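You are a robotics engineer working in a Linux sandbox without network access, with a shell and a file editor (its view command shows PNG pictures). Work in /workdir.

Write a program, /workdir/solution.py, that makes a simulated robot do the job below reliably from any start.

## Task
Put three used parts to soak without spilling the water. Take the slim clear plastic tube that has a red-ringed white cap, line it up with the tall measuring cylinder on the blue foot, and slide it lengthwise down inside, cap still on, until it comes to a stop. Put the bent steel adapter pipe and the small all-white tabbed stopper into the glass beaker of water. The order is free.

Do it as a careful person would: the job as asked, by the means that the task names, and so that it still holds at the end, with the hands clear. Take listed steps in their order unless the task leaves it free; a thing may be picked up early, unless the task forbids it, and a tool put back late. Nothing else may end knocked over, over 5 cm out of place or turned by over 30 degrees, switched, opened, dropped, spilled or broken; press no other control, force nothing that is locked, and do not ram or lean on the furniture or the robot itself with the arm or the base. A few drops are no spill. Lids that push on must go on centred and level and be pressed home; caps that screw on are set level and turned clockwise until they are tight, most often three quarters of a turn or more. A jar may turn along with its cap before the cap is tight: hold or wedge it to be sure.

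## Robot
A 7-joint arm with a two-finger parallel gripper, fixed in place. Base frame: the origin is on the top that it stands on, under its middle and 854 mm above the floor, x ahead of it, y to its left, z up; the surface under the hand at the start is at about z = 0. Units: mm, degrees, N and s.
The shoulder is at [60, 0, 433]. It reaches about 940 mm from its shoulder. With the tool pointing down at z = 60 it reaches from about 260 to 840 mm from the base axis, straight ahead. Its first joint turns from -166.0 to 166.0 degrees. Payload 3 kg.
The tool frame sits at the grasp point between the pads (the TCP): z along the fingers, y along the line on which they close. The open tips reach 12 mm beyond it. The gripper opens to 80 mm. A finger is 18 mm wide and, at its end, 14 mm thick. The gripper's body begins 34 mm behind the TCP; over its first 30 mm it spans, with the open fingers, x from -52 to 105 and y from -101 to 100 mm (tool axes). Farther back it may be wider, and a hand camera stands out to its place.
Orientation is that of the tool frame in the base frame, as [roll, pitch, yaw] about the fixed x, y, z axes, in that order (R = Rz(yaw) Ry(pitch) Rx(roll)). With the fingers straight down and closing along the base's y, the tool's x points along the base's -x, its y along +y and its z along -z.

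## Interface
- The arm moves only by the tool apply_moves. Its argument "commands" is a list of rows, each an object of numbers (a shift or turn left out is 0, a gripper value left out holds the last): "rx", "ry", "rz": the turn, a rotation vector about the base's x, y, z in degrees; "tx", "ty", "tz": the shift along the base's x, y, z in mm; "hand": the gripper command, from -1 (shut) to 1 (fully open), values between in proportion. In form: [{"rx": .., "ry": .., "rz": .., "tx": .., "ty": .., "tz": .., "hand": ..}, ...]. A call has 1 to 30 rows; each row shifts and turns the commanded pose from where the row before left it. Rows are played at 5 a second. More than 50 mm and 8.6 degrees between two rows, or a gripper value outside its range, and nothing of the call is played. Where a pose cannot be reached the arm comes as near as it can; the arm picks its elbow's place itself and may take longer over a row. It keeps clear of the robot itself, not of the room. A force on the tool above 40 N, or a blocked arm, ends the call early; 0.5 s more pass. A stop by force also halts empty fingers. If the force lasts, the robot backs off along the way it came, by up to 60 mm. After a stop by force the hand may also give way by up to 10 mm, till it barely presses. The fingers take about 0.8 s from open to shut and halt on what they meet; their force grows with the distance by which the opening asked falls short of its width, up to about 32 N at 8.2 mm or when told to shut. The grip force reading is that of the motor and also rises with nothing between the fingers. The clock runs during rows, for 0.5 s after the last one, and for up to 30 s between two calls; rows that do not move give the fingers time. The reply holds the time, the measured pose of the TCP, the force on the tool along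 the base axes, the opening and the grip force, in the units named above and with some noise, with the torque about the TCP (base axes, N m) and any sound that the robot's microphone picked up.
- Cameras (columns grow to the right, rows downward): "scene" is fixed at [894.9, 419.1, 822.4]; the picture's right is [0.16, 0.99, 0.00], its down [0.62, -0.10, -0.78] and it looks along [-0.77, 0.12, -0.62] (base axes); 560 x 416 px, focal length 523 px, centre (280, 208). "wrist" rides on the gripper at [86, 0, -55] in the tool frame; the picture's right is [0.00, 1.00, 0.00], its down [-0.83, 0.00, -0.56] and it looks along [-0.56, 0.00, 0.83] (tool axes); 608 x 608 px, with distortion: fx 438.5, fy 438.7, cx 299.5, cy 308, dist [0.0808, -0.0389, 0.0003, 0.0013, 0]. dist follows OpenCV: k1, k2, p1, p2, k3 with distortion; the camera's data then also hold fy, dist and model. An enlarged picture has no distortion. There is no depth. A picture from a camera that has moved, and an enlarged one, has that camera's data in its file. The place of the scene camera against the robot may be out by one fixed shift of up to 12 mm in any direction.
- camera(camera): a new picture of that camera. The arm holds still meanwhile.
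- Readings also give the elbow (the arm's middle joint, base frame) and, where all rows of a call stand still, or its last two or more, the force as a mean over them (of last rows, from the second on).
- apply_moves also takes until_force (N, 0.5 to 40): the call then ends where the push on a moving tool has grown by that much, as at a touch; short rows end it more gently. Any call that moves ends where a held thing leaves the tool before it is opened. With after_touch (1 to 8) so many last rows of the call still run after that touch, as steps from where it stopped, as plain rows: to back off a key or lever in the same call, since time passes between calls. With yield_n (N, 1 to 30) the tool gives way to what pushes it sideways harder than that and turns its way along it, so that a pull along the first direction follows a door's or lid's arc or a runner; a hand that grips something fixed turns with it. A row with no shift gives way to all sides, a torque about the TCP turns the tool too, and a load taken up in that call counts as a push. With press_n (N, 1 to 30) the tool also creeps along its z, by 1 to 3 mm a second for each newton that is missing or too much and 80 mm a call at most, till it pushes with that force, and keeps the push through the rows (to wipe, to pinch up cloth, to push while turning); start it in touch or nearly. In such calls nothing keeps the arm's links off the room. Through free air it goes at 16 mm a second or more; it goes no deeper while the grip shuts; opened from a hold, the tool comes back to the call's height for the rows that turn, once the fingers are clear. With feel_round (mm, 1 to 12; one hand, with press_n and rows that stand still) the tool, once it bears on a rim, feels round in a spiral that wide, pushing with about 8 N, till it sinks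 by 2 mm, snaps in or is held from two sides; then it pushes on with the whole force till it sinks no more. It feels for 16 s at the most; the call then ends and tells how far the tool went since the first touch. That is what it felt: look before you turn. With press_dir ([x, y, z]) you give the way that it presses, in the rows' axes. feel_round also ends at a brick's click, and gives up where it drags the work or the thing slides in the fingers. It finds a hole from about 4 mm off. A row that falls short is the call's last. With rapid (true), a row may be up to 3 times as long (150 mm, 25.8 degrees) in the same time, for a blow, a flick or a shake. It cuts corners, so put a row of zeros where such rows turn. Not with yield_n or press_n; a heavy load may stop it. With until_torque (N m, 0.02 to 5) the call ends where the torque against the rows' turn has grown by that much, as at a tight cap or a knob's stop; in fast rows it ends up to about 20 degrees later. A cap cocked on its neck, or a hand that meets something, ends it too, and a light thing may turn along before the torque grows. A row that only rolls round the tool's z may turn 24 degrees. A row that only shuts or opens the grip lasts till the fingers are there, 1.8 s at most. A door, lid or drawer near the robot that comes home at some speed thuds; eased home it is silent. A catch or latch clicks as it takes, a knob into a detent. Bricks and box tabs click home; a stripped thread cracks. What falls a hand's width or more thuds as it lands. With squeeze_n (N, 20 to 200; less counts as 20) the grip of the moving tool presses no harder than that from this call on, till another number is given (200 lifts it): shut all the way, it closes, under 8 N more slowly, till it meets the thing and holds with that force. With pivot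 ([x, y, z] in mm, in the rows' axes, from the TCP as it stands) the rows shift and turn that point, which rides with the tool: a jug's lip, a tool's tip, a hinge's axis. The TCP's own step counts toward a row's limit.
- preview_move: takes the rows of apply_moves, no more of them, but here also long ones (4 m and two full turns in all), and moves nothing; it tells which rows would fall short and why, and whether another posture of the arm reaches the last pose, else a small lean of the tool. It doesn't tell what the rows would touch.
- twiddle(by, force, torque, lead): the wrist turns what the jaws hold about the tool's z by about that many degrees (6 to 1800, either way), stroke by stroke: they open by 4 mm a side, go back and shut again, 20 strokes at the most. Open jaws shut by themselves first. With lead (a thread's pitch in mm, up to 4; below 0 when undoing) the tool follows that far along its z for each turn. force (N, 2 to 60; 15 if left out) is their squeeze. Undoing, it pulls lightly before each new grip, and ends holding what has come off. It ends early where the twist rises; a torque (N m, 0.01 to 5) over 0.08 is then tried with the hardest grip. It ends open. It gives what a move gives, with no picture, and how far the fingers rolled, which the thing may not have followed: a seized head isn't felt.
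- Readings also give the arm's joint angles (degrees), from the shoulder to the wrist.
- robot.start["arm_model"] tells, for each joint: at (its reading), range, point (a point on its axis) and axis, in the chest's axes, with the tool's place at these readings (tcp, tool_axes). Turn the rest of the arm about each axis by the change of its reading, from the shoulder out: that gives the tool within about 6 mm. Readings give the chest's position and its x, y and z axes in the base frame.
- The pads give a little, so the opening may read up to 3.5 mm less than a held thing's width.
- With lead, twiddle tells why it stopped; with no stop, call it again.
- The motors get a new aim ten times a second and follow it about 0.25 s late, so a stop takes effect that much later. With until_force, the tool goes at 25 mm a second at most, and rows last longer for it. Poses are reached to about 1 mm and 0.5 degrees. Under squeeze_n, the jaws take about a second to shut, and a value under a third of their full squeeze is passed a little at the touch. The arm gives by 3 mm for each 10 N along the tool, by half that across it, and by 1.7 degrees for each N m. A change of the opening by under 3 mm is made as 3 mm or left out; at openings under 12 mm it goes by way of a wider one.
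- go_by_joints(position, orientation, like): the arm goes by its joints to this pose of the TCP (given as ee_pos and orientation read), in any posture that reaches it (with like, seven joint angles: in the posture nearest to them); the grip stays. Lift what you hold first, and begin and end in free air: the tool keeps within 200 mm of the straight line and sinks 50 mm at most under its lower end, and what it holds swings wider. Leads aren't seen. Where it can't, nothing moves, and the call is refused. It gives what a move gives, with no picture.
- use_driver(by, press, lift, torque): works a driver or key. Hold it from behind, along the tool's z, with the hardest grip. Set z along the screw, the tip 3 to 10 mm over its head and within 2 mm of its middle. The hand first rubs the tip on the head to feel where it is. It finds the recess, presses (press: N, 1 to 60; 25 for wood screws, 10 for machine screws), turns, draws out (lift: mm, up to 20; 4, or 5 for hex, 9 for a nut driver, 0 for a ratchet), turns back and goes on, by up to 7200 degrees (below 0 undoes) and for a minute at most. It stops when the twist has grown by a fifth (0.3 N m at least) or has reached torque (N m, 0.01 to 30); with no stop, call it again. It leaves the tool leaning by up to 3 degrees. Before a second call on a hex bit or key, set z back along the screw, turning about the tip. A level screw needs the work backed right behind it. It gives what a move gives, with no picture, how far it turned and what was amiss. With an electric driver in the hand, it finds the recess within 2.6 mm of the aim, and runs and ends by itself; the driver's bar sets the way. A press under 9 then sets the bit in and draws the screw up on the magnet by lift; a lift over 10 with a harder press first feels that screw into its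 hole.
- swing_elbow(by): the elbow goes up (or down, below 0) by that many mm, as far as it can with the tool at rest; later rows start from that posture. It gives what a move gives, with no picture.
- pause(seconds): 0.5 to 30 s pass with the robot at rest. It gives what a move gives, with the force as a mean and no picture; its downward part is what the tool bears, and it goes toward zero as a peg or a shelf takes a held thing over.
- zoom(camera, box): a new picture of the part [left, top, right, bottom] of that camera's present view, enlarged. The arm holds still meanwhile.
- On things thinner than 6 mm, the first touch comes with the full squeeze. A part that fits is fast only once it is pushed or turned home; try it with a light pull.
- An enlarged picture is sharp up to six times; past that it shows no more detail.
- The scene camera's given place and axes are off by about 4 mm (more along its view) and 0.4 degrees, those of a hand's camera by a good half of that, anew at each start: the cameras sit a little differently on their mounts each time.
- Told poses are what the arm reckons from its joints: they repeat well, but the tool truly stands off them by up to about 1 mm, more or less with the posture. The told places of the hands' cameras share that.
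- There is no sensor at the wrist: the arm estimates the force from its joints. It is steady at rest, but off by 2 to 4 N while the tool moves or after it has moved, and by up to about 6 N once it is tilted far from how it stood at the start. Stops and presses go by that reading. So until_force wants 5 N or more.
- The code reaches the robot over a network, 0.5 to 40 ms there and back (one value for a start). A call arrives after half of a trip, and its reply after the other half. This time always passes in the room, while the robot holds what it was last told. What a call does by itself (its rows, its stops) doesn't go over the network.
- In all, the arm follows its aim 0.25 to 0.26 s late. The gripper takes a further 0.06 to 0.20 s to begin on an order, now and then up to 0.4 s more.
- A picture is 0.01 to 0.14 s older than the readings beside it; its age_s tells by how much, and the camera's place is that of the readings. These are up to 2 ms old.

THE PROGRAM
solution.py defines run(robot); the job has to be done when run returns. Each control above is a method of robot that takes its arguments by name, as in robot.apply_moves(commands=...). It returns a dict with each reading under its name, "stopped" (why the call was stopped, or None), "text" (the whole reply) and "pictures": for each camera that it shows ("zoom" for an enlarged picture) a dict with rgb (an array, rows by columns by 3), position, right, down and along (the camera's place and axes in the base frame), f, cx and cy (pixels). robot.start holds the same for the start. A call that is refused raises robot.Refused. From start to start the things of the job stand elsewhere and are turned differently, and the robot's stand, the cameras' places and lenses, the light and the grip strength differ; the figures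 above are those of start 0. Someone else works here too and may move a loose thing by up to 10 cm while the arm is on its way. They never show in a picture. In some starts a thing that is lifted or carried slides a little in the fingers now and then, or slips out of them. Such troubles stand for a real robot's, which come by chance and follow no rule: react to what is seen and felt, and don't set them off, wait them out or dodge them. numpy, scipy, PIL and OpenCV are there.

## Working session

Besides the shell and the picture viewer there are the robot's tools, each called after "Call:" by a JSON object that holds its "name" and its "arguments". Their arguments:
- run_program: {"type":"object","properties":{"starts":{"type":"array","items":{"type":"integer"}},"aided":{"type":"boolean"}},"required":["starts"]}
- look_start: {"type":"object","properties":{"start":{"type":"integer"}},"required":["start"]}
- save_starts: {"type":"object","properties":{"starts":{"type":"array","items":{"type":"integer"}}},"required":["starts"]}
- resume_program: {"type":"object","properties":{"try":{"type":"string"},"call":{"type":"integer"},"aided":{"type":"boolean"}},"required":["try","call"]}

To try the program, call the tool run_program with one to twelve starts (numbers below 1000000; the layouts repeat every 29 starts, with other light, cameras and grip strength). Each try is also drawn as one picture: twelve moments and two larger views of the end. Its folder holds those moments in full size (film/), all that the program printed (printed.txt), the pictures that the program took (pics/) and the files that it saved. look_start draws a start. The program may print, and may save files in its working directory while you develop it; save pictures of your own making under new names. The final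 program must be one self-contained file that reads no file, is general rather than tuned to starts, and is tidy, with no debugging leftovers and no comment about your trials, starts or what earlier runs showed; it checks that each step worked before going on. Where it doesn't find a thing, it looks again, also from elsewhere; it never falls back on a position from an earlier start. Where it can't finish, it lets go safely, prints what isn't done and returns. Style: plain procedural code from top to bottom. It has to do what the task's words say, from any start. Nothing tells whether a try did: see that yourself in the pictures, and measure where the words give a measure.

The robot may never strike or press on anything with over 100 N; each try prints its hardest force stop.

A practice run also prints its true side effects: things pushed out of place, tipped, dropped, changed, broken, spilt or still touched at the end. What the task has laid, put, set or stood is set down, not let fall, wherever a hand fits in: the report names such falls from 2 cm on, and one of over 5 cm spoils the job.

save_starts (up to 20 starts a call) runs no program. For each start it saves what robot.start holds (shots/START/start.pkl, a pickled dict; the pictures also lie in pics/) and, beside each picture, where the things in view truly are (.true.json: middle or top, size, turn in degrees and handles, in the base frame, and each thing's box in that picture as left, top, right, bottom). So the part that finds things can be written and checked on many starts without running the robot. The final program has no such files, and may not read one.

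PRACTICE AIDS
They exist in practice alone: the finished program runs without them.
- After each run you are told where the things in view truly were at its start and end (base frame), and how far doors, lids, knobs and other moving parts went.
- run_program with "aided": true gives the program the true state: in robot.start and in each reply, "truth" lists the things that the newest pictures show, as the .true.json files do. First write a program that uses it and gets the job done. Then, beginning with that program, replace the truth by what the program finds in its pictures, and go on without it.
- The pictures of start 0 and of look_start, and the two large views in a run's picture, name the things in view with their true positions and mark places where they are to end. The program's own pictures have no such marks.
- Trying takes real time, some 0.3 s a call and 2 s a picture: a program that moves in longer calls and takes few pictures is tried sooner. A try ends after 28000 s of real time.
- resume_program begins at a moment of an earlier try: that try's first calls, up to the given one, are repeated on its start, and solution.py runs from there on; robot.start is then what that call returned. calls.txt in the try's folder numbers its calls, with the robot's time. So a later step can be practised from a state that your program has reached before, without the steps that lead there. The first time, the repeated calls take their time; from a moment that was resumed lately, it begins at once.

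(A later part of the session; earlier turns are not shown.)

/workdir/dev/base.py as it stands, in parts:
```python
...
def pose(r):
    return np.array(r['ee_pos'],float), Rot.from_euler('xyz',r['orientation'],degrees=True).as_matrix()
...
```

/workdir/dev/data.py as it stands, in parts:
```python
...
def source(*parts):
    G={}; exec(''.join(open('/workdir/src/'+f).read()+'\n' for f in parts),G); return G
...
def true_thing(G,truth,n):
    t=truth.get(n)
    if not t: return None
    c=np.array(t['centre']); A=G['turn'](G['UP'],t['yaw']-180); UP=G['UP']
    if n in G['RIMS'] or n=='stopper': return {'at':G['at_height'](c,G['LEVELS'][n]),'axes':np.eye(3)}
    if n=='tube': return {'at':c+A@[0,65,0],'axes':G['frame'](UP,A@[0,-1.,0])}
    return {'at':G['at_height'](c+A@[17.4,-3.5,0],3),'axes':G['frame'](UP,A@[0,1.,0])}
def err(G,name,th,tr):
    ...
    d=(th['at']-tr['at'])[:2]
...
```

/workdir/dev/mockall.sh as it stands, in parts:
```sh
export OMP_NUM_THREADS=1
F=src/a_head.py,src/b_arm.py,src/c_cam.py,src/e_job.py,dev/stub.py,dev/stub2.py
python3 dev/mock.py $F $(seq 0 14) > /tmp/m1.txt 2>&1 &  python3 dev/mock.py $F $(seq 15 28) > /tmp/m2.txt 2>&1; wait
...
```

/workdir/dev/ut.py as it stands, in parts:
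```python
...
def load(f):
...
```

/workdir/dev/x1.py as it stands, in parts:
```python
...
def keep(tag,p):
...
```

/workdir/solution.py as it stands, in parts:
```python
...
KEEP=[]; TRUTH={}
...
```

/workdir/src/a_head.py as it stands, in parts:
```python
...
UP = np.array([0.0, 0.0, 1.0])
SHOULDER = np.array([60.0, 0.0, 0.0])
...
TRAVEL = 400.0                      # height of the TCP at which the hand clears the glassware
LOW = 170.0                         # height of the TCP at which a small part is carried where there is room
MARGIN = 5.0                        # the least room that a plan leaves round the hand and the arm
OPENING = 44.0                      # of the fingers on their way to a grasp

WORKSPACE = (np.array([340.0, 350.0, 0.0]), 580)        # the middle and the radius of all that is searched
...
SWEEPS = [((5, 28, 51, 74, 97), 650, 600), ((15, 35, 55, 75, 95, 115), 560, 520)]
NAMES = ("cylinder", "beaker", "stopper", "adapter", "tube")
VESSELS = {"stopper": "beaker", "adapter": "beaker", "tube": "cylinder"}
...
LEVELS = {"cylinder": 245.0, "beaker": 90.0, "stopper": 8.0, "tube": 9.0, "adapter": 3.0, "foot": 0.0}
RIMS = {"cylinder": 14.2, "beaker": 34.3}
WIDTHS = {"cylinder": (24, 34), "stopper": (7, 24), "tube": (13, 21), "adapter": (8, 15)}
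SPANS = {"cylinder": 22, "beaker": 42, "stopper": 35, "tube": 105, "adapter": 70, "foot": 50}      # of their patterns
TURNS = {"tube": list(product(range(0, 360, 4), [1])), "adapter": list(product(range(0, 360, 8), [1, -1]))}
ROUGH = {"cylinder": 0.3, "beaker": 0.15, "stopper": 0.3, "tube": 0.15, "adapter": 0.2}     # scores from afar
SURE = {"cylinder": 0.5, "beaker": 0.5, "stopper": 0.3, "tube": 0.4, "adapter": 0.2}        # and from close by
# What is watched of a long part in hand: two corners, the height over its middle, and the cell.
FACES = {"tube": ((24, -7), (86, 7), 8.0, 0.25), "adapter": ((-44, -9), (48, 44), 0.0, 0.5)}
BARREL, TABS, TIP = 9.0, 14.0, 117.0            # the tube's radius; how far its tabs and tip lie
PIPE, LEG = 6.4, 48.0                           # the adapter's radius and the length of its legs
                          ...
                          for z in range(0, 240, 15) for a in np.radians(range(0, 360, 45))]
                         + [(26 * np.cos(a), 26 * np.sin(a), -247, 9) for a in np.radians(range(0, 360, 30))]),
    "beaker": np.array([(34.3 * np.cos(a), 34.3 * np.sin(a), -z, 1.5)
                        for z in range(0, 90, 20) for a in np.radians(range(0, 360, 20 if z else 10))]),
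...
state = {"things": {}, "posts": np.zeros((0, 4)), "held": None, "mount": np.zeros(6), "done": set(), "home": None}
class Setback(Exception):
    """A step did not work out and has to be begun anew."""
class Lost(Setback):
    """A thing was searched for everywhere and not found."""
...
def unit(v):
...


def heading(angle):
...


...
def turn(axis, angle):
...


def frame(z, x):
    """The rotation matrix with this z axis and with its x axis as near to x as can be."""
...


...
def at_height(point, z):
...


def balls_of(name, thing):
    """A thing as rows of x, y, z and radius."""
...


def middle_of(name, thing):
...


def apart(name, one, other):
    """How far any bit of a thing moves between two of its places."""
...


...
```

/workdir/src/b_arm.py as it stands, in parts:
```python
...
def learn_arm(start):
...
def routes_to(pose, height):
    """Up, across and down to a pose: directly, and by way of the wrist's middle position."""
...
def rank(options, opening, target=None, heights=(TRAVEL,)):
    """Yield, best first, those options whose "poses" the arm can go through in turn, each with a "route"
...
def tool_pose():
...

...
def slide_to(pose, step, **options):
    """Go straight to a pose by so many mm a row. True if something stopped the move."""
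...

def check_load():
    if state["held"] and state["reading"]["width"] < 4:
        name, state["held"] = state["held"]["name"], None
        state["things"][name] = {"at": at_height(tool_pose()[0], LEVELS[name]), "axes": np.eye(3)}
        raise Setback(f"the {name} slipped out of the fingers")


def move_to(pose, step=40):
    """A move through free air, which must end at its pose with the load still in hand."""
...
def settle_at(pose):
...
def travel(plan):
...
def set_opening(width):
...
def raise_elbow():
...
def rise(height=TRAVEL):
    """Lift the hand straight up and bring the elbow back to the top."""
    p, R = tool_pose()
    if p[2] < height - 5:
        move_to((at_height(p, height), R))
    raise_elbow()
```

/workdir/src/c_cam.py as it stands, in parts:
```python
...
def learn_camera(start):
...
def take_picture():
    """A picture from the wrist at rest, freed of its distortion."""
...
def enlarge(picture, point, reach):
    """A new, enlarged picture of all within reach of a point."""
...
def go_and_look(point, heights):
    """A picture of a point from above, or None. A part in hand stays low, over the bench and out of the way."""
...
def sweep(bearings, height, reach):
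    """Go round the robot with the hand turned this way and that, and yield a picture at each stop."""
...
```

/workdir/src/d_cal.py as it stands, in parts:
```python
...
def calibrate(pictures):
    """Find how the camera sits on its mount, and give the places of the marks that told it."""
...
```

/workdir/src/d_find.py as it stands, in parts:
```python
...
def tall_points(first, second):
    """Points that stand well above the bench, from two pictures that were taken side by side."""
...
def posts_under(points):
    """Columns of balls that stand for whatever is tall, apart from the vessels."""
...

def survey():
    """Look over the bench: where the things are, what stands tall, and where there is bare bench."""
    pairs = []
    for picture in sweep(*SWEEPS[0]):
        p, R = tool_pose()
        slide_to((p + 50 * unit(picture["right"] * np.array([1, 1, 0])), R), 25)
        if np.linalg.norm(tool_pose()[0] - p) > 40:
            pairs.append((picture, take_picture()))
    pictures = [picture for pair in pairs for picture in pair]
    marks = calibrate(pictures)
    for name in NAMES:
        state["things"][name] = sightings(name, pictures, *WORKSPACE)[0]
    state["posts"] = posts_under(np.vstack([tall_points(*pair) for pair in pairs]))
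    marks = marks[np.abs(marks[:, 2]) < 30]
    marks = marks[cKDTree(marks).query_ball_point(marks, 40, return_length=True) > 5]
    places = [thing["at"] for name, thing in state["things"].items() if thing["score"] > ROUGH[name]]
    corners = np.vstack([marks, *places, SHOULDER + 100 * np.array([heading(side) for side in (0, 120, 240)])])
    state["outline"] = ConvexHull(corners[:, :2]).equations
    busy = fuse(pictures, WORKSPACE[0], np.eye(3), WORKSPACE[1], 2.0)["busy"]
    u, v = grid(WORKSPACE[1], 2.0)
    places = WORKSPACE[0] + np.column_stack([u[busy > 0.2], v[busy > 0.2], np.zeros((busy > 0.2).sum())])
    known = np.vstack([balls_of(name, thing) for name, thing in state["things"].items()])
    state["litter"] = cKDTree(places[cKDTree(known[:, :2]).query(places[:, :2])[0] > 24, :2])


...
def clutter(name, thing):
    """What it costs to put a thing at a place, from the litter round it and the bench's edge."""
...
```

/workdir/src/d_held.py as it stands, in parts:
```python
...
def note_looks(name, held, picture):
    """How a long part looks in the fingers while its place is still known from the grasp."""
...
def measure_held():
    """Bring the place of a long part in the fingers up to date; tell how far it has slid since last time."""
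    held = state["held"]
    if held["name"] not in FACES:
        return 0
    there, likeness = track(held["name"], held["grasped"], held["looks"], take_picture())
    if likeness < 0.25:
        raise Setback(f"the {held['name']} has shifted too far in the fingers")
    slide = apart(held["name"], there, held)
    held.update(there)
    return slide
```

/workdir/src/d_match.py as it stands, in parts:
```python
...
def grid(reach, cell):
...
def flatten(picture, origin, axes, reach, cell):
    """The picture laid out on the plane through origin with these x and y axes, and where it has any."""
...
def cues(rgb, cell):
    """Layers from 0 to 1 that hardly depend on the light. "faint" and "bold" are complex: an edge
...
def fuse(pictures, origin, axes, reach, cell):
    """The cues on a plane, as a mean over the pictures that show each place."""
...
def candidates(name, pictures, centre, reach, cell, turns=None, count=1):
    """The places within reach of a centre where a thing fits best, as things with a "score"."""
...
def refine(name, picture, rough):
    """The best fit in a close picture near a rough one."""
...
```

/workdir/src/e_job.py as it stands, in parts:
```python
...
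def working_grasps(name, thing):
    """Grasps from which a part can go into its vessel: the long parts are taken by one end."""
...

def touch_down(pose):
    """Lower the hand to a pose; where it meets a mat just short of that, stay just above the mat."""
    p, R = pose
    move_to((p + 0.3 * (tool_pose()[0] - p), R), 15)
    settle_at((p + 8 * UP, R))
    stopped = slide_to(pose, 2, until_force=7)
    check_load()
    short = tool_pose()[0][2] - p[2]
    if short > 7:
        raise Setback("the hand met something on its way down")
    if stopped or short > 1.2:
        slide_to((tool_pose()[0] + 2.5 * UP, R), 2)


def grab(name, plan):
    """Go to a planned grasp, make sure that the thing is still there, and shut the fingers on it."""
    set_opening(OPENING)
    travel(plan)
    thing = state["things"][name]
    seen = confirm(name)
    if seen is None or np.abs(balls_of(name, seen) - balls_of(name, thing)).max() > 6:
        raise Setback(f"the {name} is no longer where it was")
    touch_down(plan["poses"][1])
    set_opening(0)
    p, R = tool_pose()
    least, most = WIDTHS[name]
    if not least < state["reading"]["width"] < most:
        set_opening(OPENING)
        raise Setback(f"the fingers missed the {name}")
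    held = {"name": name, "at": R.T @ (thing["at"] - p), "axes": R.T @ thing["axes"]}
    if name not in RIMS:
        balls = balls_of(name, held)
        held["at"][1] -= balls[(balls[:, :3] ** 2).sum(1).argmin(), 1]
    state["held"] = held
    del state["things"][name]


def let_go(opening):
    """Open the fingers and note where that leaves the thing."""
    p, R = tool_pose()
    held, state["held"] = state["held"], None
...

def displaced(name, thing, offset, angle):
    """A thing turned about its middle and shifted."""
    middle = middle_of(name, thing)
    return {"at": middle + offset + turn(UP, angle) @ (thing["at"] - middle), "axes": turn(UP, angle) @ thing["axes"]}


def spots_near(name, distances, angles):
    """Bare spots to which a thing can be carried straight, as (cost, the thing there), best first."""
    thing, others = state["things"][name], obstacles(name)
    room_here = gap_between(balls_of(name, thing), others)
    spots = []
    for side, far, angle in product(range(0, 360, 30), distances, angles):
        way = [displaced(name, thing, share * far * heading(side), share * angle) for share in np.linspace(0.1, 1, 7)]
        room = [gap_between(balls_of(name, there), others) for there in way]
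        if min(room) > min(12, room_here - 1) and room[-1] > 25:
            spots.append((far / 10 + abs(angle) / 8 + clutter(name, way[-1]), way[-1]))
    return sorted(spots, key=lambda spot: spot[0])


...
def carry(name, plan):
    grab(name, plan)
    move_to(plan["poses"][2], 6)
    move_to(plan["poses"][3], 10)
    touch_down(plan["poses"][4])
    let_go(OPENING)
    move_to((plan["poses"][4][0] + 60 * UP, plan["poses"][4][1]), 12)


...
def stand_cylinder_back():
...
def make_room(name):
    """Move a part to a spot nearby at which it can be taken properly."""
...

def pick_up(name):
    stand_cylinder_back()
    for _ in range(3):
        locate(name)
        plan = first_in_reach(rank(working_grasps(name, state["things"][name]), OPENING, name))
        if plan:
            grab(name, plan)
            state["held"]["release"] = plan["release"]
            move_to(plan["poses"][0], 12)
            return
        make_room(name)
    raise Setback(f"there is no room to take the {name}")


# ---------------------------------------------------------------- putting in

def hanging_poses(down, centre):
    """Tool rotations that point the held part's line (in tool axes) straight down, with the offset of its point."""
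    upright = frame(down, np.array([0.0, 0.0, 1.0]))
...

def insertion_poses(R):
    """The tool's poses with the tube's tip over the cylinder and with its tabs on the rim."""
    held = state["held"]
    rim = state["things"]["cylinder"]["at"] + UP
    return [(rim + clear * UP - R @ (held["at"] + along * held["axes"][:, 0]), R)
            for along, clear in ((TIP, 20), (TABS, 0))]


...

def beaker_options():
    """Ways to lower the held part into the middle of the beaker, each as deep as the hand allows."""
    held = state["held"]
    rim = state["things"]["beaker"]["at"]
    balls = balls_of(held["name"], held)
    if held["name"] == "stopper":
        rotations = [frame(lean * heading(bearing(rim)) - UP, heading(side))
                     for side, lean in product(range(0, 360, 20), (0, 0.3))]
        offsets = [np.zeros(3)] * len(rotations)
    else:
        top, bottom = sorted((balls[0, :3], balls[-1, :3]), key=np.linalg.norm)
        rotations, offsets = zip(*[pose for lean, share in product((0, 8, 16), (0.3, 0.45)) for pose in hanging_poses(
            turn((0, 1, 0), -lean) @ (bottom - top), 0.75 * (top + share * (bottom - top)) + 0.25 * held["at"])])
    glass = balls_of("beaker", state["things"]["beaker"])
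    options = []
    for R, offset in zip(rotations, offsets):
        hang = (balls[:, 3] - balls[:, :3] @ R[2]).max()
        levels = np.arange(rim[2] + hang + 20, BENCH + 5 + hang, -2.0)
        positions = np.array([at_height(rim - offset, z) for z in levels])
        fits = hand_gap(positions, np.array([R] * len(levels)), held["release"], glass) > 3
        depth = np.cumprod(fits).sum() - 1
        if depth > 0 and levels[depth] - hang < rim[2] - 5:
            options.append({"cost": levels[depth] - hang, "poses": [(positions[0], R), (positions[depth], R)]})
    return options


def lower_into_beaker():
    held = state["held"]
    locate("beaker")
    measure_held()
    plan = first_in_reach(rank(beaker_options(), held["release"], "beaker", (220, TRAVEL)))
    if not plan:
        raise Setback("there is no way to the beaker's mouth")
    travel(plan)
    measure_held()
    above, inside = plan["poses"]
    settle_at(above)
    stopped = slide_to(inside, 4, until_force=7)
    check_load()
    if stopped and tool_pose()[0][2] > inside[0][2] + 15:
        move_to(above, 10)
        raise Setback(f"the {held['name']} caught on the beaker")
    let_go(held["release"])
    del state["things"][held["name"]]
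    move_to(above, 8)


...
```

View /tmp/a.png

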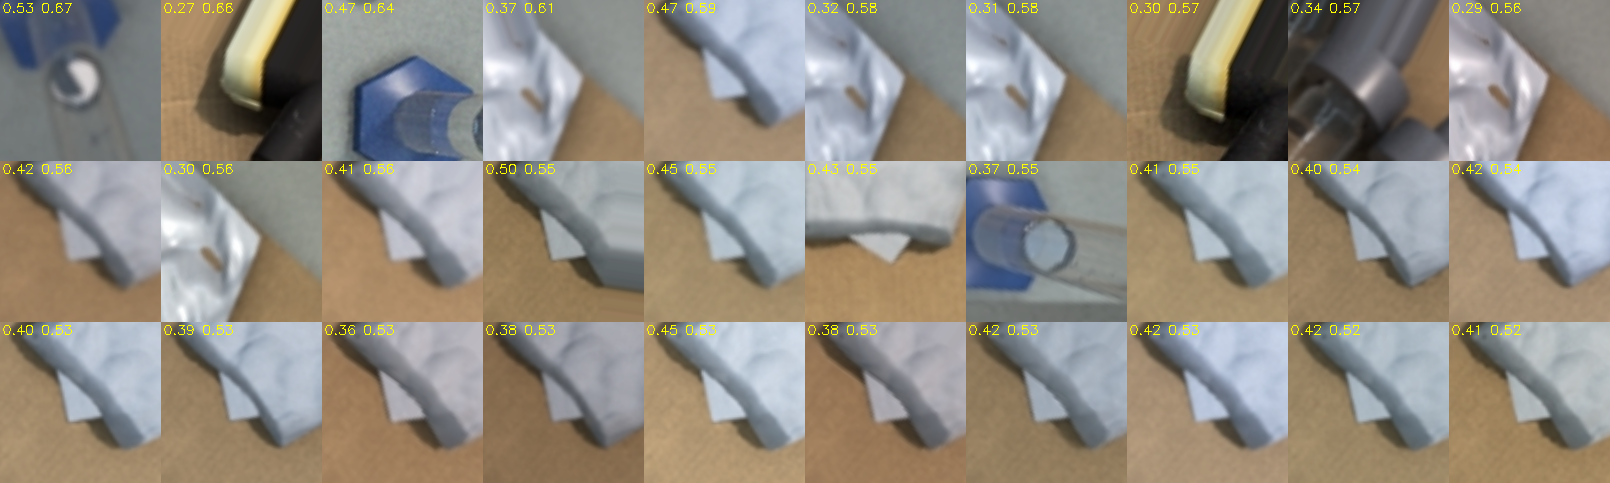

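```bash
cd /workdir; python3 - <<'EOF'
s=open('src/d_find.py').read()
a=s.index('def survey')
s=s[:a]+'''def chart(pairs):
    """Note from pairs of pictures where the things are, what stands tall and where there is bare bench."""
    pictures = [picture for pair in pairs for picture in pair]
    marks = calibrate(pictures)
    state["things"] = {name: sightings(name, pictures, *WORKSPACE)[0] for name in NAMES}
    state["posts"] = posts_under(np.vstack([tall_points(*pair) for pair in pairs]))

    marks = marks[np.abs(marks[:, 2]) < 30]
    marks = marks[cKDTree(marks).query_ball_point(marks, 40, return_length=True) > 5]
    places = [thing["at"] for name, thing in state["things"].items() if thing["score"] > ROUGH[name]]
    under_robot = [SHOULDER + 100 * heading(side) for side in (0, 120, 240)]
    state["outline"] = ConvexHull(np.vstack([marks, *places, *under_robot])[:, :2]).equations

    centre, reach = WORKSPACE
    busy = fuse(pictures, centre, np.eye(3), reach, 2.0)["busy"] > 0.2
    litter = centre[:2] + np.dstack(grid(reach, 2.0))[busy]
    known = np.vstack([balls_of(name, thing) for name, thing in state["things"].items()])
    state["litter"] = cKDTree(litter[cKDTree(known[:, :2]).query(litter)[0] > 20])


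def survey():
    """Look over the bench, with a small step aside at each stop so that heights can be told."""
    pairs = []
    for picture in sweep(*SWEEPS[0]):
        p, R = tool_pose()
        slide_to((p + 50 * unit(np.multiply(picture["right"], (1, 1, 0))), R), 25)
        if np.linalg.norm(tool_pose()[0] - p) > 40:
            pairs.append((picture, take_picture()))
    if not pairs:
        raise Setback("there is no way to look over the bench")
    chart(pairs)


def off_bench(point):
    """How far a point lies outside the part of the bench that is known to be there."""
    return max(0.0, (state["outline"] @ (point[0], point[1], 1)).max())


def litter_round(name, thing):
    """The largest share of the ground round any bit of a thing that was not bare in the survey."""
    return state["litter"].query_ball_point(balls_of(name, thing)[:, :2], 35, return_length=True).max() / 960


# ---------------------------------------------------------------- finding things

def sightings(name, pictures, centre, reach, count=1):
    """The likeliest places of a thing, best first. The cylinder is told by its rim or by its foot."""
    found = candidates(name, pictures, centre, reach, 2.0, count=count)
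    if name == "cylinder":
        found += [dict(foot, at=at_height(foot["at"], LEVELS[name]))
                  for foot in candidates("foot", pictures, centre, reach, 2.0, count=count)]
    return sorted(found, key=lambda thing: -thing["score"])


def new_places(name, pictures, centre, reach):
    """Where a thing that has gone astray may be. What was there all along counts for little."""
    found = sightings(name, pictures, centre, reach, 12)
    for thing in found:
        thing["score"] /= 1 + (litter_round(name, thing) / 0.15) ** 2
        if name != "cylinder" and np.linalg.norm((thing["at"] - state["things"]["cylinder"]["at"])[:2]) < 32:
            thing["score"] = 0
    return sorted((thing for thing in found if thing["score"] > ROUGH[name] / 3), key=lambda thing: -thing["score"])[:3]


def close_look(name, guess):
    """Go to a guess and measure the thing if it is there. Give the picture, and if so its enlargement."""
    picture = go_and_look(middle_of(name, guess), (280, 450) if state["held"] and name == "beaker" else (450,))
    if picture:
        rough = sightings(name, [picture], guess["at"], 30)[0]
        zoomed = enlarge(picture, middle_of(name, rough), SPANS[name])
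        found = refine(name, zoomed, rough)
        if found["score"] > SURE[name]:
            state["things"][name] = found
            return picture, zoomed
    return picture, None


def places_to_try(name, picture):
    """Yield places for a missing thing: first near where it was, then from all over the bench."""
    if picture:
        yield from new_places(name, [picture], state["things"][name]["at"], 240)
    for stops in SWEEPS:
        print(f"searching the bench for the {name}")
        pictures = list(sweep(*stops))
        if pictures:
            yield from new_places(name, pictures, *WORKSPACE)


def locate(name):
    """Measure a thing from close by, wherever it is now. Give the picture and its enlargement."""
    picture, zoomed = close_look(name, state["things"][name])
    if zoomed:
        return picture, zoomed
    for guess in places_to_try(name, picture):
        picture, zoomed = close_look(name, guess)
        if zoomed:
            print(f"found the {name} at another place")
            return picture, zoomed
    raise Lost(f"the {name} is nowhere to be seen")


def check_vessels(picture):
    """Measure anew any vessel that a picture shows away from its place."""
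    for name in RIMS:
        seen = sightings(name, [picture], state["things"][name]["at"], 130)[0]
        if seen["score"] > ROUGH[name] and apart(name, seen, state["things"][name]) > 18:
            close_look(name, seen)


def confirm(name):
    """With the hand just over a thing: is it still where it was measured?"""
    thing = state["things"][name]
    seen = refine(name, take_picture(), thing)
    return seen["score"] > SURE[name] / 3 and np.linalg.norm(seen["at"] - thing["at"]) < 13


def share_inside(name, zoomed):
    """The share of its vessel's mouth that has the look of a part: red, white or the warm hue of steel."""
    height, reach = (8, 14) if name == "tube" else (-35, 26)
    rgb, _ = flatten(zoomed, state["things"][VESSELS[name]]["at"] + height * UP, np.eye(3), reach, 0.25)
    mouth = np.hypot(*grid(reach, 0.25)) < reach
    if name == "tube":
        return cues(rgb, 0.25)["red"][mouth].mean()
    log = np.log(cv2.GaussianBlur(rgb, (0, 0), 2) + 10)[mouth]
    red, _, blue = (log - np.median(log, axis=0)).T
    return np.mean(blue > 0.2 if name == "stopper" else (red - blue > 0.12) & (blue < 0.1))


def arrived(name):
    """Look into a part's vessel: is the part there?"""
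    return share_inside(name, locate(VESSELS[name])[1]) > SHOWS[name]


'''
open('src/d_find.py','w').write(s)
s=open('src/a_head.py').read()
s=s.replace('"stopper": 0.3, "tube": 0.4, "adapter": 0.2}        # and from close by','"stopper": 0.15, "tube": 0.4, "adapter": 0.2}       # and from close by\nSHOWS = {"stopper": 0.04, "adapter": 0.04, "tube": 0.003}       # the least share of its vessel\'s mouth')
s=s.replace('"stopper": 0.3, "tube": 0.15','"stopper": 0.25, "tube": 0.15')
open('src/a_head.py','w').write(s)
EOF
cat > dev/t9.py <<'EOF'
import sys; sys.path.insert(0,'/workdir/dev')
from data import *
G=source('a_head.py','b_arm.py','c_cam.py','d_cal.py','d_match.py','d_find.py'); st=G['state']
ims=[]
for d in sorted(glob.glob('/workdir/runs/012*'))[:2]:
    al=pickle.load(open(d+'/keep.pkl','rb')); sv=[p for p in al if p['tag']=='survey']; t=time.time(); G['chart'](list(zip(sv[::2],sv[1::2]))); print(time.time()-t,len(st['posts']),[n+err(G,n,th,true_thing(G,sv[-1]['truth'],n))+f"{G['litter_round'](n,th):.2f}" for n,th in st['things'].items()])
    im=np.zeros((700,700,3),np.uint8); px=lambda p:(int((p[0]+300)/2),int((1000-p[1])/2))
    for x in range(-300,1100,10):
        for y in range(-400,1000,10):
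            if G['off_bench']((x,y))==0: cv2.circle(im,px((x,y)),1,(90,60,0),-1)
    for p in st['litter'].data: im[px(p)[::-1]]=255
    for p in st['posts']: cv2.circle(im,px(p),9,(0,0,255),1)
    for n,th in st['things'].items():
        for b in G['balls_of'](n,th): cv2.circle(im,px(b),max(1,int(b[3]/2)),(0,255,0),1)
    ims.append(im)
    for p in al:
        if p['tag'] in('x','dropped stopper'):
            print(p['tag'],np.round(p['truth']['stopper']['centre']),[(c['at'][:2].round().tolist(),round(c['score'],2)) for c in G['new_places']('stopper',[p],p['position'],300)])
cv2.imwrite('/tmp/a.png',np.hstack(ims))
EOF
export OMP_NUM_THREADS=1; python3 dev/t9.py | sed 's/np.float64//g';  python3 dev/e_misc.py inside | cut -c1-80
```

```text
19.549979209899902 473 ['cylinder0.81[0.0,-1.0]0.05', 'beaker0.47[-1.0,-1.0]0.22', 'stopper1.02[0.0,-1.0]0.03', 'adapter0.43[-0.8,-0.8,1d]0.15', 'tube0.47[2.0,-3.0,1d]0.08']
x [  6. 603.   6.] [([388.0, 475.0], (0.41))]
x [  6. 603.   6.] [([6.0, 603.0], (0.8)), ([-32.0, 409.0], (0.13))]
18.659149885177612 184 ['cylinder0.84[0.0,0.0]0.07', 'beaker0.34[1.0,-2.0]0.11', 'stopper1.22[1.0,-1.0]0.03', 'adapter0.39[-3.4,10.5,6d]0.13', 'tube0.46[2.0,-1.0,-2d]0.08']
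x [433. 325.   6.] [([613.0, 101.0], (0.25)), ([795.0, 263.0], (0.15))]
x [433. 325.   6.] [([434.0, 325.0], (1.18)), ([318.0, 291.0], (0.12))]
x [259. 329.   4.] [([264.0, 331.0], (0.32)), ([296.0, 501.0], (0.11)), ([326.0, 417.0], (0.11))]
dropped stopper [259. 329.   4.] [([264.0, 331.0], (0.32)), ([296.0, 501.0], (0.11)), ([326.0, 417.0], (0.1))]
x [259. 207.   4.] [([259.0, 206.0], (0.13)), ([317.0, 290.0], (0.09)), ([297.0, 482.0], (0.09))]
dropped stopper [259. 207.   4.] [([259.0, 206.0], (0.13)), ([313.0, 292.0], (0.09))]
rt0 |lbea 1.54:0.0,0.0 |asto 1.54:10.0,0.0 |aada 1.53:11.7 |lcyl 1.38:0.0 |atub 
rt1 |lbea 1.51:0.0,0.0 |asto 1.49:10.0,0.0 |aada 1.49:14.5 |lcyl 1.33:0.0 |atub 
t17 |lbea 1.53:0.0,0.0 |asto 1.52:9.1,0.0 |aada 1.53:15.2 |lcyl 1.23:0.0 |atub 0
rt3 |lbea 1.54:0.0,0.0 |asto 1.54:10.6,0.0 |aada 1.53:11.8 |lcyl 1.18:0.0 |atub 
t35 |lbea 1.36:0.0,0.0 |asto 1.38:9.9,0.0 |aada 1.38:14.9 |lcyl 1.42:0.0 |atub 1
t41 |lbea 1.56:0.0,0.0 |asto 1.55:10.3,0.0 |aada 1.54:16.9 |lcyl 1.38:0.0 |atub 
t44 |lbea 1.48:3.9,0.0 |asto 1.49:10.1,0.0 |aada 1.48:10.6 |lcyl 1.40:0.0 |atub 
t55 |lbea 1.51:0.0,0.0 |asto 1.48:9.2,0.0 |aada 1.49:15.3 |lcyl 1.26:0.0 |atub 0
100 |lbea 1.54:0.0,0.0 |asto 1.54:8.8,0.0 |aada 1.52:12.0 |lcyl 1.41:0.0 |atub 1
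101 |lbea 1.25:0.0,0.0 |asto 1.23:9.1,0.0 |aada 1.23:13.6 |lcyl 1.41:0.0 |atub 1
103 |lbea 1.53:0.0,0.0 |asto 1.52:10.1,0.0 |aada 1.56:15.0 |lcyl 1.31:0.0 |atub 
105 |lbea 1.52:0.0,0.0 |asto 1.50:9.7,0.0 |aada 1.49:12.2 |lcyl 1.40:0.0 |atub 1
106 |lbea 1.49:0.0,0.0 |asto 1.49:10.4,0.0 |aada 1.51:10.1 |lcyl 1.35:0.0 |atub 
107 |lbea 1.54:0.0,0.0 |asto 1.54:9.6,0.0 |aada 1.55:8.0 |lcyl 1.15:0.0 |atub 0.
108 |lbea 1.50:0.0,0.0 |asto 1.50:10.0,0.0 |aada 1.50:13.8 |lcyl 1.37:0.0 |atub 
109 |lbea 1.47:0.0,0.0 |asto 1.43:9.8,0.0 |aada 1.45:13.5 |lcyl 1.34:0.0 |atub 1
110 |lbea 1.48:0.0,0.0 |asto 1.45:10.1,0.0 |aada 1.46:11.2 |lcyl 1.27:1.8 |atub 
112 |lbea 1.46:0.0,0.0 |asto 1.40:9.3,0.0 |aada 1.44:11.8
```

View /tmp/a.png

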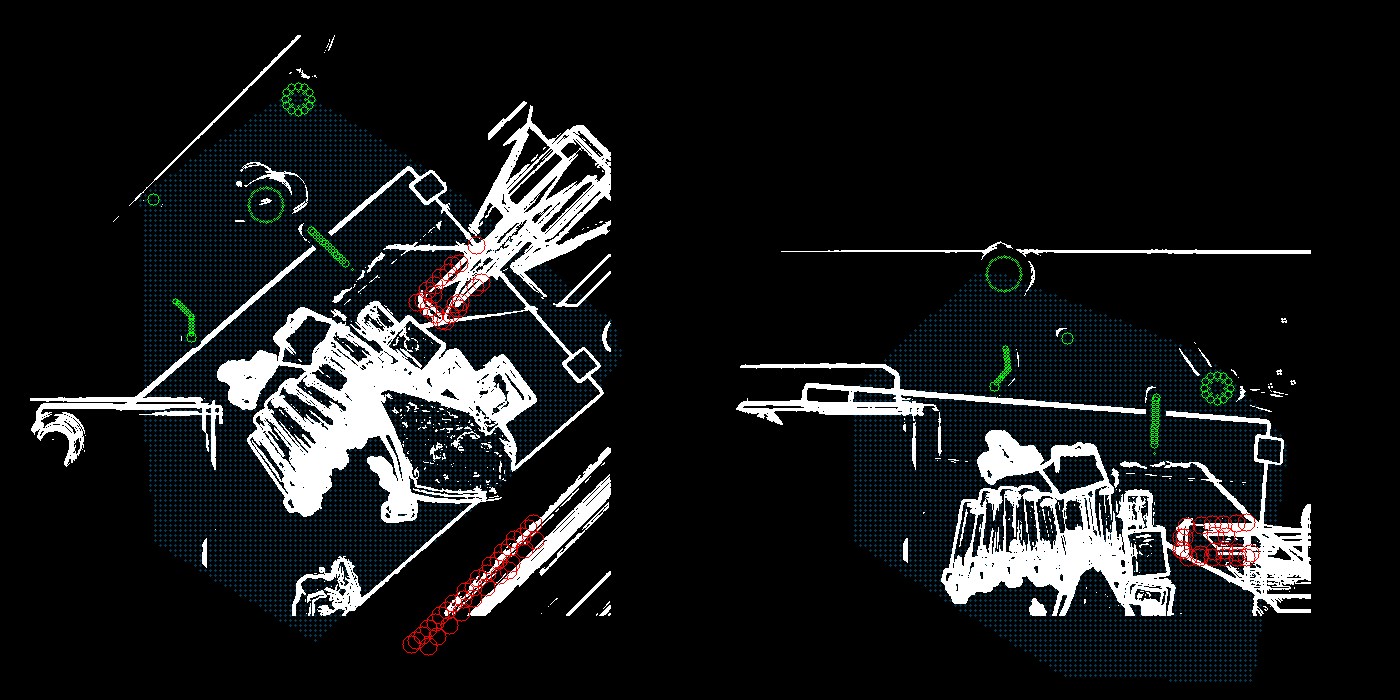

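```bash
cd /workdir; python3 - <<'EOF'
def sub(f,*pairs):
    s=open(f).read()
    for a,b in zip(pairs[::2],pairs[1::2]):
        assert a in s,(f,a); s=s.replace(a,b)
    open(f,'w').write(s)
sub('src/d_find.py','''    for thing in found:
        thing["score"] /= 1 + (litter_round(name, thing) / 0.15) ** 2
        if name != "cylinder" and np.linalg.norm((thing["at"] - state["things"]["cylinder"]["at"])[:2]) < 32:
            thing["score"] = 0
''','''    others = np.vstack([balls_of(other, thing) for other, thing in state["things"].items() if other != name])
    for thing in found:
        free = (np.linalg.norm(others[:, :2] - thing["at"][:2], axis=1) - others[:, 3]).min() > 3
        thing["score"] *= free / (1 + (litter_round(name, thing) / 0.15) ** 2)
''','''    chart(pairs)
''','''    chart(pairs)
    for name in RIMS:
        if state["things"][name]["score"] < ROUGH[name]:
            locate(name)
''')
sub('src/a_head.py','''for a in np.radians(range(0, 360, 30))]),''','''for a in np.radians(range(0, 360, 30))]
                         + [(0, 0, -255, 17)]),''','"stopper": 0.04, "adapter": 0.04','"stopper": 0.05, "adapter": 0.04',
'''BARREL, TABS''','''SLIDES = {"tube": 3.0, "adapter": 9.0}          # the least slide in the fingers that can be told
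BARREL, TABS''')
sub('src/d_held.py','''    slide = apart(held["name"], there, held)
    held.update(there)
''','''    slide = apart(held["name"], there, held)
    if slide < SLIDES[held["name"]]:
        return 0
    print(f"the {held['name']} has slid by {slide:.0f} mm in the fingers")
    held.update(there)
''')
sub('src/b_arm.py','''        name, state["held"] = state["held"]["name"], None
        state["things"][name] = {"at": at_height(tool_pose()[0], LEVELS[name]), "axes": np.eye(3)}
        raise Setback(f"the {name} slipped out of the fingers")
''','''        raise Setback(f"the {note_release()} slipped out of the fingers")
''','''def check_load():''','''def note_release():
    """The hand is empty now: note where the thing left it, and give its name."""
    p, R = tool_pose()
    held, state["held"] = state["held"], None
    name = held["name"]
    state["things"][name] = {"at": at_height(p + R @ held["at"], LEVELS[name]), "axes": held["lay"]}
    return name


def check_load():''','''        move_to((at_height(p, height), R))
    raise_elbow()''','''        slide_to((at_height(p, height), R), 30)
    raise_elbow()''')
s=open('src/e_job.py').read()
def repl(a,b,new):
    global s
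    i=s.index(a); j=s.index(b) if b else len(s); s=s[:i]+new+s[j:]
repl('def touch_down','def displaced','''def touch_down(pose):
    """Lower the hand to a pose, or to just above what it meets before that; tell by how much it fell short."""
    p, R = pose
    settle_at((p + 0.45 * (tool_pose()[0] - p), R))
    stopped = slide_to(pose, 3, until_force=7)
    check_load()
    short = tool_pose()[0][2] - p[2]
    if stopped or short > 1.2:
        slide_to((tool_pose()[0] + 2.5 * UP, R), 2)
    return short


def grab(name, plan):
    """Go to a planned grasp, make sure that the thing is still there, and shut the fingers on it."""
    set_opening(OPENING)
    travel(plan)
    if not confirm(name):
        raise Setback(f"the {name} is no longer where it was")
    if touch_down(plan["poses"][1]) > 7:
        raise Setback(f"the hand met something on its way down to the {name}")
    set_opening(0)
    least, most = WIDTHS[name]
    if not least < state["reading"]["width"] < most:
        set_opening(OPENING)
        raise Setback(f"the fingers missed the {name}")
    p, R = tool_pose()
    thing = state["things"].pop(name)
    held = {"name": name, "at": R.T @ (thing["at"] - p), "axes": R.T @ thing["axes"],
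            "lay": thing["axes"], "taken": plan["poses"][:2]}
    if name in FACES:                               # the pads turn a long part in line and centre it
        nearest = np.argsort((balls_of(name, held)[:, :3] ** 2).sum(1))[:2]
        line = np.subtract(*balls_of(name, held)[nearest, :3])
        held["axes"] = Rotation.align_vectors([line * (1, 0, 1)], [line])[0].as_matrix() @ held["axes"]
        held["at"][1] -= balls_of(name, held)[nearest[0], 1]
    state["held"] = held


def let_go(opening):
    state["held"]["lay"] = tool_pose()[1] @ state["held"]["axes"]
    note_release()
    set_opening(opening)


def set_down(pose):
    touch_down(pose)
    let_go(OPENING)
    move_to((tool_pose()[0] + 60 * UP, pose[1]), 12)


def put_back():
    """Lay what is in hand down again where it was taken from."""
    above, place = state["held"]["taken"]
    height = above[0][2] if np.linalg.norm((tool_pose()[0] - above[0])[:2]) < 30 else TRAVEL + 15
    plan = first_in_reach(rank([{"cost": 0, "poses": [above, place]}], OPENING, None, (height,)))
    travel(plan or {"route": routes_to(above, height)[0]})
    set_down(place)


''')
s=s.replace('''        if min(room) > min(12, room_here - 1) and room[-1] > 25:
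            spots.append((far / 10 + abs(angle) / 8 + clutter(name, way[-1]), way[-1]))
''','''        litter, overhang = litter_round(name, way[-1]), off_bench(way[-1]["at"])
        if min(room) > min(12, room_here - 1) and room[-1] > 25 and litter < 0.35 and overhang < 30:
            spots.append((far / 10 + abs(angle) / 8 + 60 * litter + overhang / 2, way[-1]))
''').replace('''    touch_down(plan["poses"][4])
    let_go(OPENING)
    move_to((plan["poses"][4][0] + 60 * UP, plan["poses"][4][1]), 12)
''','''    set_down(plan["poses"][4])
''')
repl('def pick_up','# ---------------------------------------------------------------- putting in','''def pick_up(name):
    """Take a part so that it can go into its vessel, and lift it a little."""
    for _ in range(4):
        check_vessels(locate(name)[0])
        plan = first_in_reach(rank(working_grasps(name, state["things"][name]), OPENING, name))
        if plan:
            grab(name, plan)
            held = state["held"]
            held["release"] = plan["release"]
            if name in FACES:
                held.update(grasped=dict(held), looks=note_looks(name, held, take_picture()))
            move_to(plan["poses"][0], 12)
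            return
        make_room(name)
    raise Setback(f"there is no room to take the {name}")


''')
repl('def insertion_poses','def beaker_options','''def cylinder_options():
    """Ways to hold the tube upright: first with its tip over the cylinder, then with its tabs on the rim."""
    held = state["held"]
    rim = state["things"]["cylinder"]["at"] + UP
    return [{"cost": 0, "poses": [(rim + height * UP - offset, R) for height in (TIP + 20, TABS)]}
            for R, offset in hanging_poses(held["axes"][:, 0], held["at"])]


''')
repl('def lower_into_beaker',None,'''def approach(vessel, list_options, heights):
    """Bring the held part over a vessel's mouth, with a new plan if it slides on the way. Give the plan's poses."""
    check_vessels(locate(vessel)[0])
    measure_held()
    for _ in range(3):
        plan = first_in_reach(rank(list_options(), state["held"]["release"], vessel, heights))
        if not plan:
            raise Setback(f"there is no way to the {vessel}'s mouth")
        travel(plan)
        settle_at(plan["poses"][0])
        if not measure_held():
            return plan["poses"]
    raise Setback(f"the {state['held']['name']} keeps sliding in the fingers")


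def hang_tube():
    """Slide the held tube down into the cylinder until its tabs bear on the rim."""
    for _ in range(2):
        above, (home, R) = approach("cylinder", cylinder_options, (TRAVEL + 15,))
        stopped = slide_to((home + 7 * UP, R), 4, until_force=7) or slide_to((home - 8 * UP, R), 0.8, until_force=6)
        check_load()
        if stopped and tool_pose()[0][2] < home[2] + 16:
            slide_to((tool_pose()[0] + UP, R), 1)
            let_go(state["held"]["release"])
            move_to((tool_pose()[0] + 50 * UP, R), 10)
            return
        print("the tube did not go home; drawing it out again")
        move_to(above, 10)
    raise Setback("the tube does not go into the cylinder")


def lower_into_beaker():
    """Lower the held part as far into the beaker as the hand can go, and let go of it there."""
    for _ in range(2):
        above, inside = approach("beaker", beaker_options, (LOW, 260, TRAVEL))
        slide_to(inside, 4, until_force=7)
        check_load()
        if tool_pose()[0][2] < inside[0][2] + 15:
            let_go(state["held"]["release"])
            move_to(above, 8)
            return
        print(f"the {state['held']['name']} caught on the beaker; lifting it again")
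        move_to(above, 10)
    raise Setback(f"the {state['held']['name']} does not go into the beaker")


# ---------------------------------------------------------------- the job

def clear_hand():
    """Have the hand empty, open and above everything."""
    if state["held"] and state["reading"]["width"] < 4:
        note_release()
    if state["held"]:
        put_back()
    rise()
    set_opening(80)


def soak(name):
    """Put one part into its vessel, beginning anew after a setback. True once it is seen in there."""
    for attempt in range(ATTEMPTS + 1):
        try:
            clear_hand()
            stand_cylinder_back()
            way = state["things"][name]["at"] - state["things"][VESSELS[name]]["at"]
            if attempt and np.linalg.norm(way[:2]) < 42:
                if arrived(name):
                    return True
                print(f"the {name} is not in the {VESSELS[name]}")
            if attempt == ATTEMPTS:
                break
            pick_up(name)
            if measure_held() > 15 and attempt < 2:
                raise Setback(f"taking the {name} afresh")
            if name == "tube":
                hang_tube()
            else:
                lower_into_beaker()
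        except Lost as loss:
            print(loss)
            break
        except Setback as setback:
            print(setback)
    return False


def run(robot):
    state["robot"], state["reading"] = robot, robot.start
    learn_arm(robot.start)
    learn_camera(robot.start)
    try:
        survey()
        for name in 2 * list(VESSELS):
            if name not in state["done"] and soak(name):
                print(f"the {name} is in the {VESSELS[name]}")
                state["done"].add(name)
                del state["things"][name]
        clear_hand()
    except Setback as setback:
        print(setback)
    for name in VESSELS:
        if name not in state["done"]:
            print(f"not done: the {name} is not in the {VESSELS[name]}")
''')
open('src/e_job.py','w').write(s)
sub('src/a_head.py','OPENING = 44.0 ','ATTEMPTS = 5                        # at a part, before the next one has its turn\nOPENING = 44.0 ')
EOF
cat > build.sh <<'EOF'
cd /workdir; cat src/a_head.py src/b_arm.py src/c_cam.py src/d_cal.py src/d_match.py src/d_find.py src/d_held.py src/e_job.py "$@" > solution.py
EOF
cat > dev/spy.py <<'EOF'


import pickle, time
TRUTH={}; KEEP=[]; REL=[None]
LONG={'plastic reservoir tube':'tube','measuring cylinder':'cylinder','white tabbed stopper':'stopper','lab beaker':'beaker','bent steel adapter':'adapter','red-ringed cap':'cap'}
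def note(*a):
    with open('notes.txt','a') as f: print(round(state['reading']['t']),*a,file=f)
_print=print
def print(*a):
    note('>>',*a)
    if ' is in the ' not in str(a[0]): _print(round(state['reading']['t']),*a)
_call=call
def call(control,**a):
    r=_call(control,**a)
    for t in r.get('truth',[]):
        n=LONG.get(t['name'])
        if not n: continue
        o=TRUTH.get(n); h=state['held'] and state['held']['name']
        if o and n!=h and n!='cap' and not(n in('stopper','adapter') and 20<o['centre'][2] and t['centre'][2]>20):
            d=np.linalg.norm(np.array(o['centre'])-t['centre'])
            if d>2.5: (print if d>15 and o['centre'][2]<30 or n in RIMS else note)('MOVED',n,o['centre'],o['yaw'],'->',t['centre'],t['yaw'],t['tilt'],control,'tool',state['reading']['ee_pos'])
        if n==h and 'ee_pos' in r:
            p,R=tool_pose(); rel=R.T@(np.array(t['centre'])-p)
            if REL[0] is not None and REL[0][0] is state['held'] and np.linalg.norm(rel-REL[0][1])>2: print('SLID',n,REL[0][1].round(),rel.round(),'z',r['ee_pos'][2],'w',r['width'])
            REL[0]=(state['held'],rel)
        TRUTH[n]=t
    if r.get('stopped'): (note if 'as much as was asked' in r['stopped'] or r['stopped']=='touch' else print)('stop',r['ee_pos'],r['ft_force'],r['width'],r['stopped'][:60])
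    if control=='preview_move' and 'short' in r['text']: note('preview',r['text'][:150])
    return r
def true_thing(n):
    t=TRUTH.get(n)
    if not t: return None
    c=np.array(t['centre']); A=turn(UP,t['yaw']-180)
    if n in RIMS or n=='stopper': return {'at':at_height(c,LEVELS[n]),'axes':np.eye(3)}
    if n=='tube': return {'at':c+A@[0,65,0],'axes':frame(UP,A@[0,-1.,0])}
    return {'at':at_height(c+A@[17.4,-3.5,0],3),'axes':frame(UP,A@[0,1.,0])}
def show(n,th):
    tr=true_thing(n); return f"{n} {th['score']:.2f} "+(str((th['at']-tr['at'])[:2].round(1)) if tr else '?')
_refine=refine
def refine(n,p,r):
    f=_refine(n,p,r); note('fit',show(n,f),'rough',round(r.get('score',0),2),'cam z',round(p['position'][2])); return f
_chart=chart
def chart(pairs):
    _chart(pairs); note('chart',[show(n,th) for n,th in state['things'].items()],len(state['posts']),state['mount'].round(2))
_track=track
def track(n,held,looks,p):
    th,s=_track(n,held,looks,p); x=''
    if n=='tube' and 'cap' in TRUTH:
        P,R=p['tool']; c=np.array(TRUTH['tube']['centre']); k=np.array(TRUTH['cap']['centre']); ax=R.T@unit(c-k); ring=R.T@(c-P)-65*ax
        x=[(h['at']+105*h['axes'][:,0]-ring-105*ax).round(1) for h in (th,state['held'])]
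    note('track',n,round(s,2),'slide',round(apart(n,th,state['held']),1),x); return th,s
_share=share_inside
def share_inside(n,z):
    s=_share(n,z); note('share',n,round(s,3),TRUTH[n]['centre']); return s
_fir=first_in_reach
def first_in_reach(plans):
    p=_fir(plans)
    if p: note('plan',len(p['poses']),'cost',round(p['cost']),'gap',round(p['gap']),'end',p['poses'][-1][0].round(),'z',p['poses'][-1][1][:,2].round(2),'h',round(p['route'][1][0][2]))
    else: note('plan none')
    return p
EOF
bash build.sh dev/spy.py; python3 -m pyflakes solution.py 2>/dev/null | head; python3 -c "import runpy; runpy.run_path('solution.py')"; wc -l solution.py
```

```text
1351 solution.py
```

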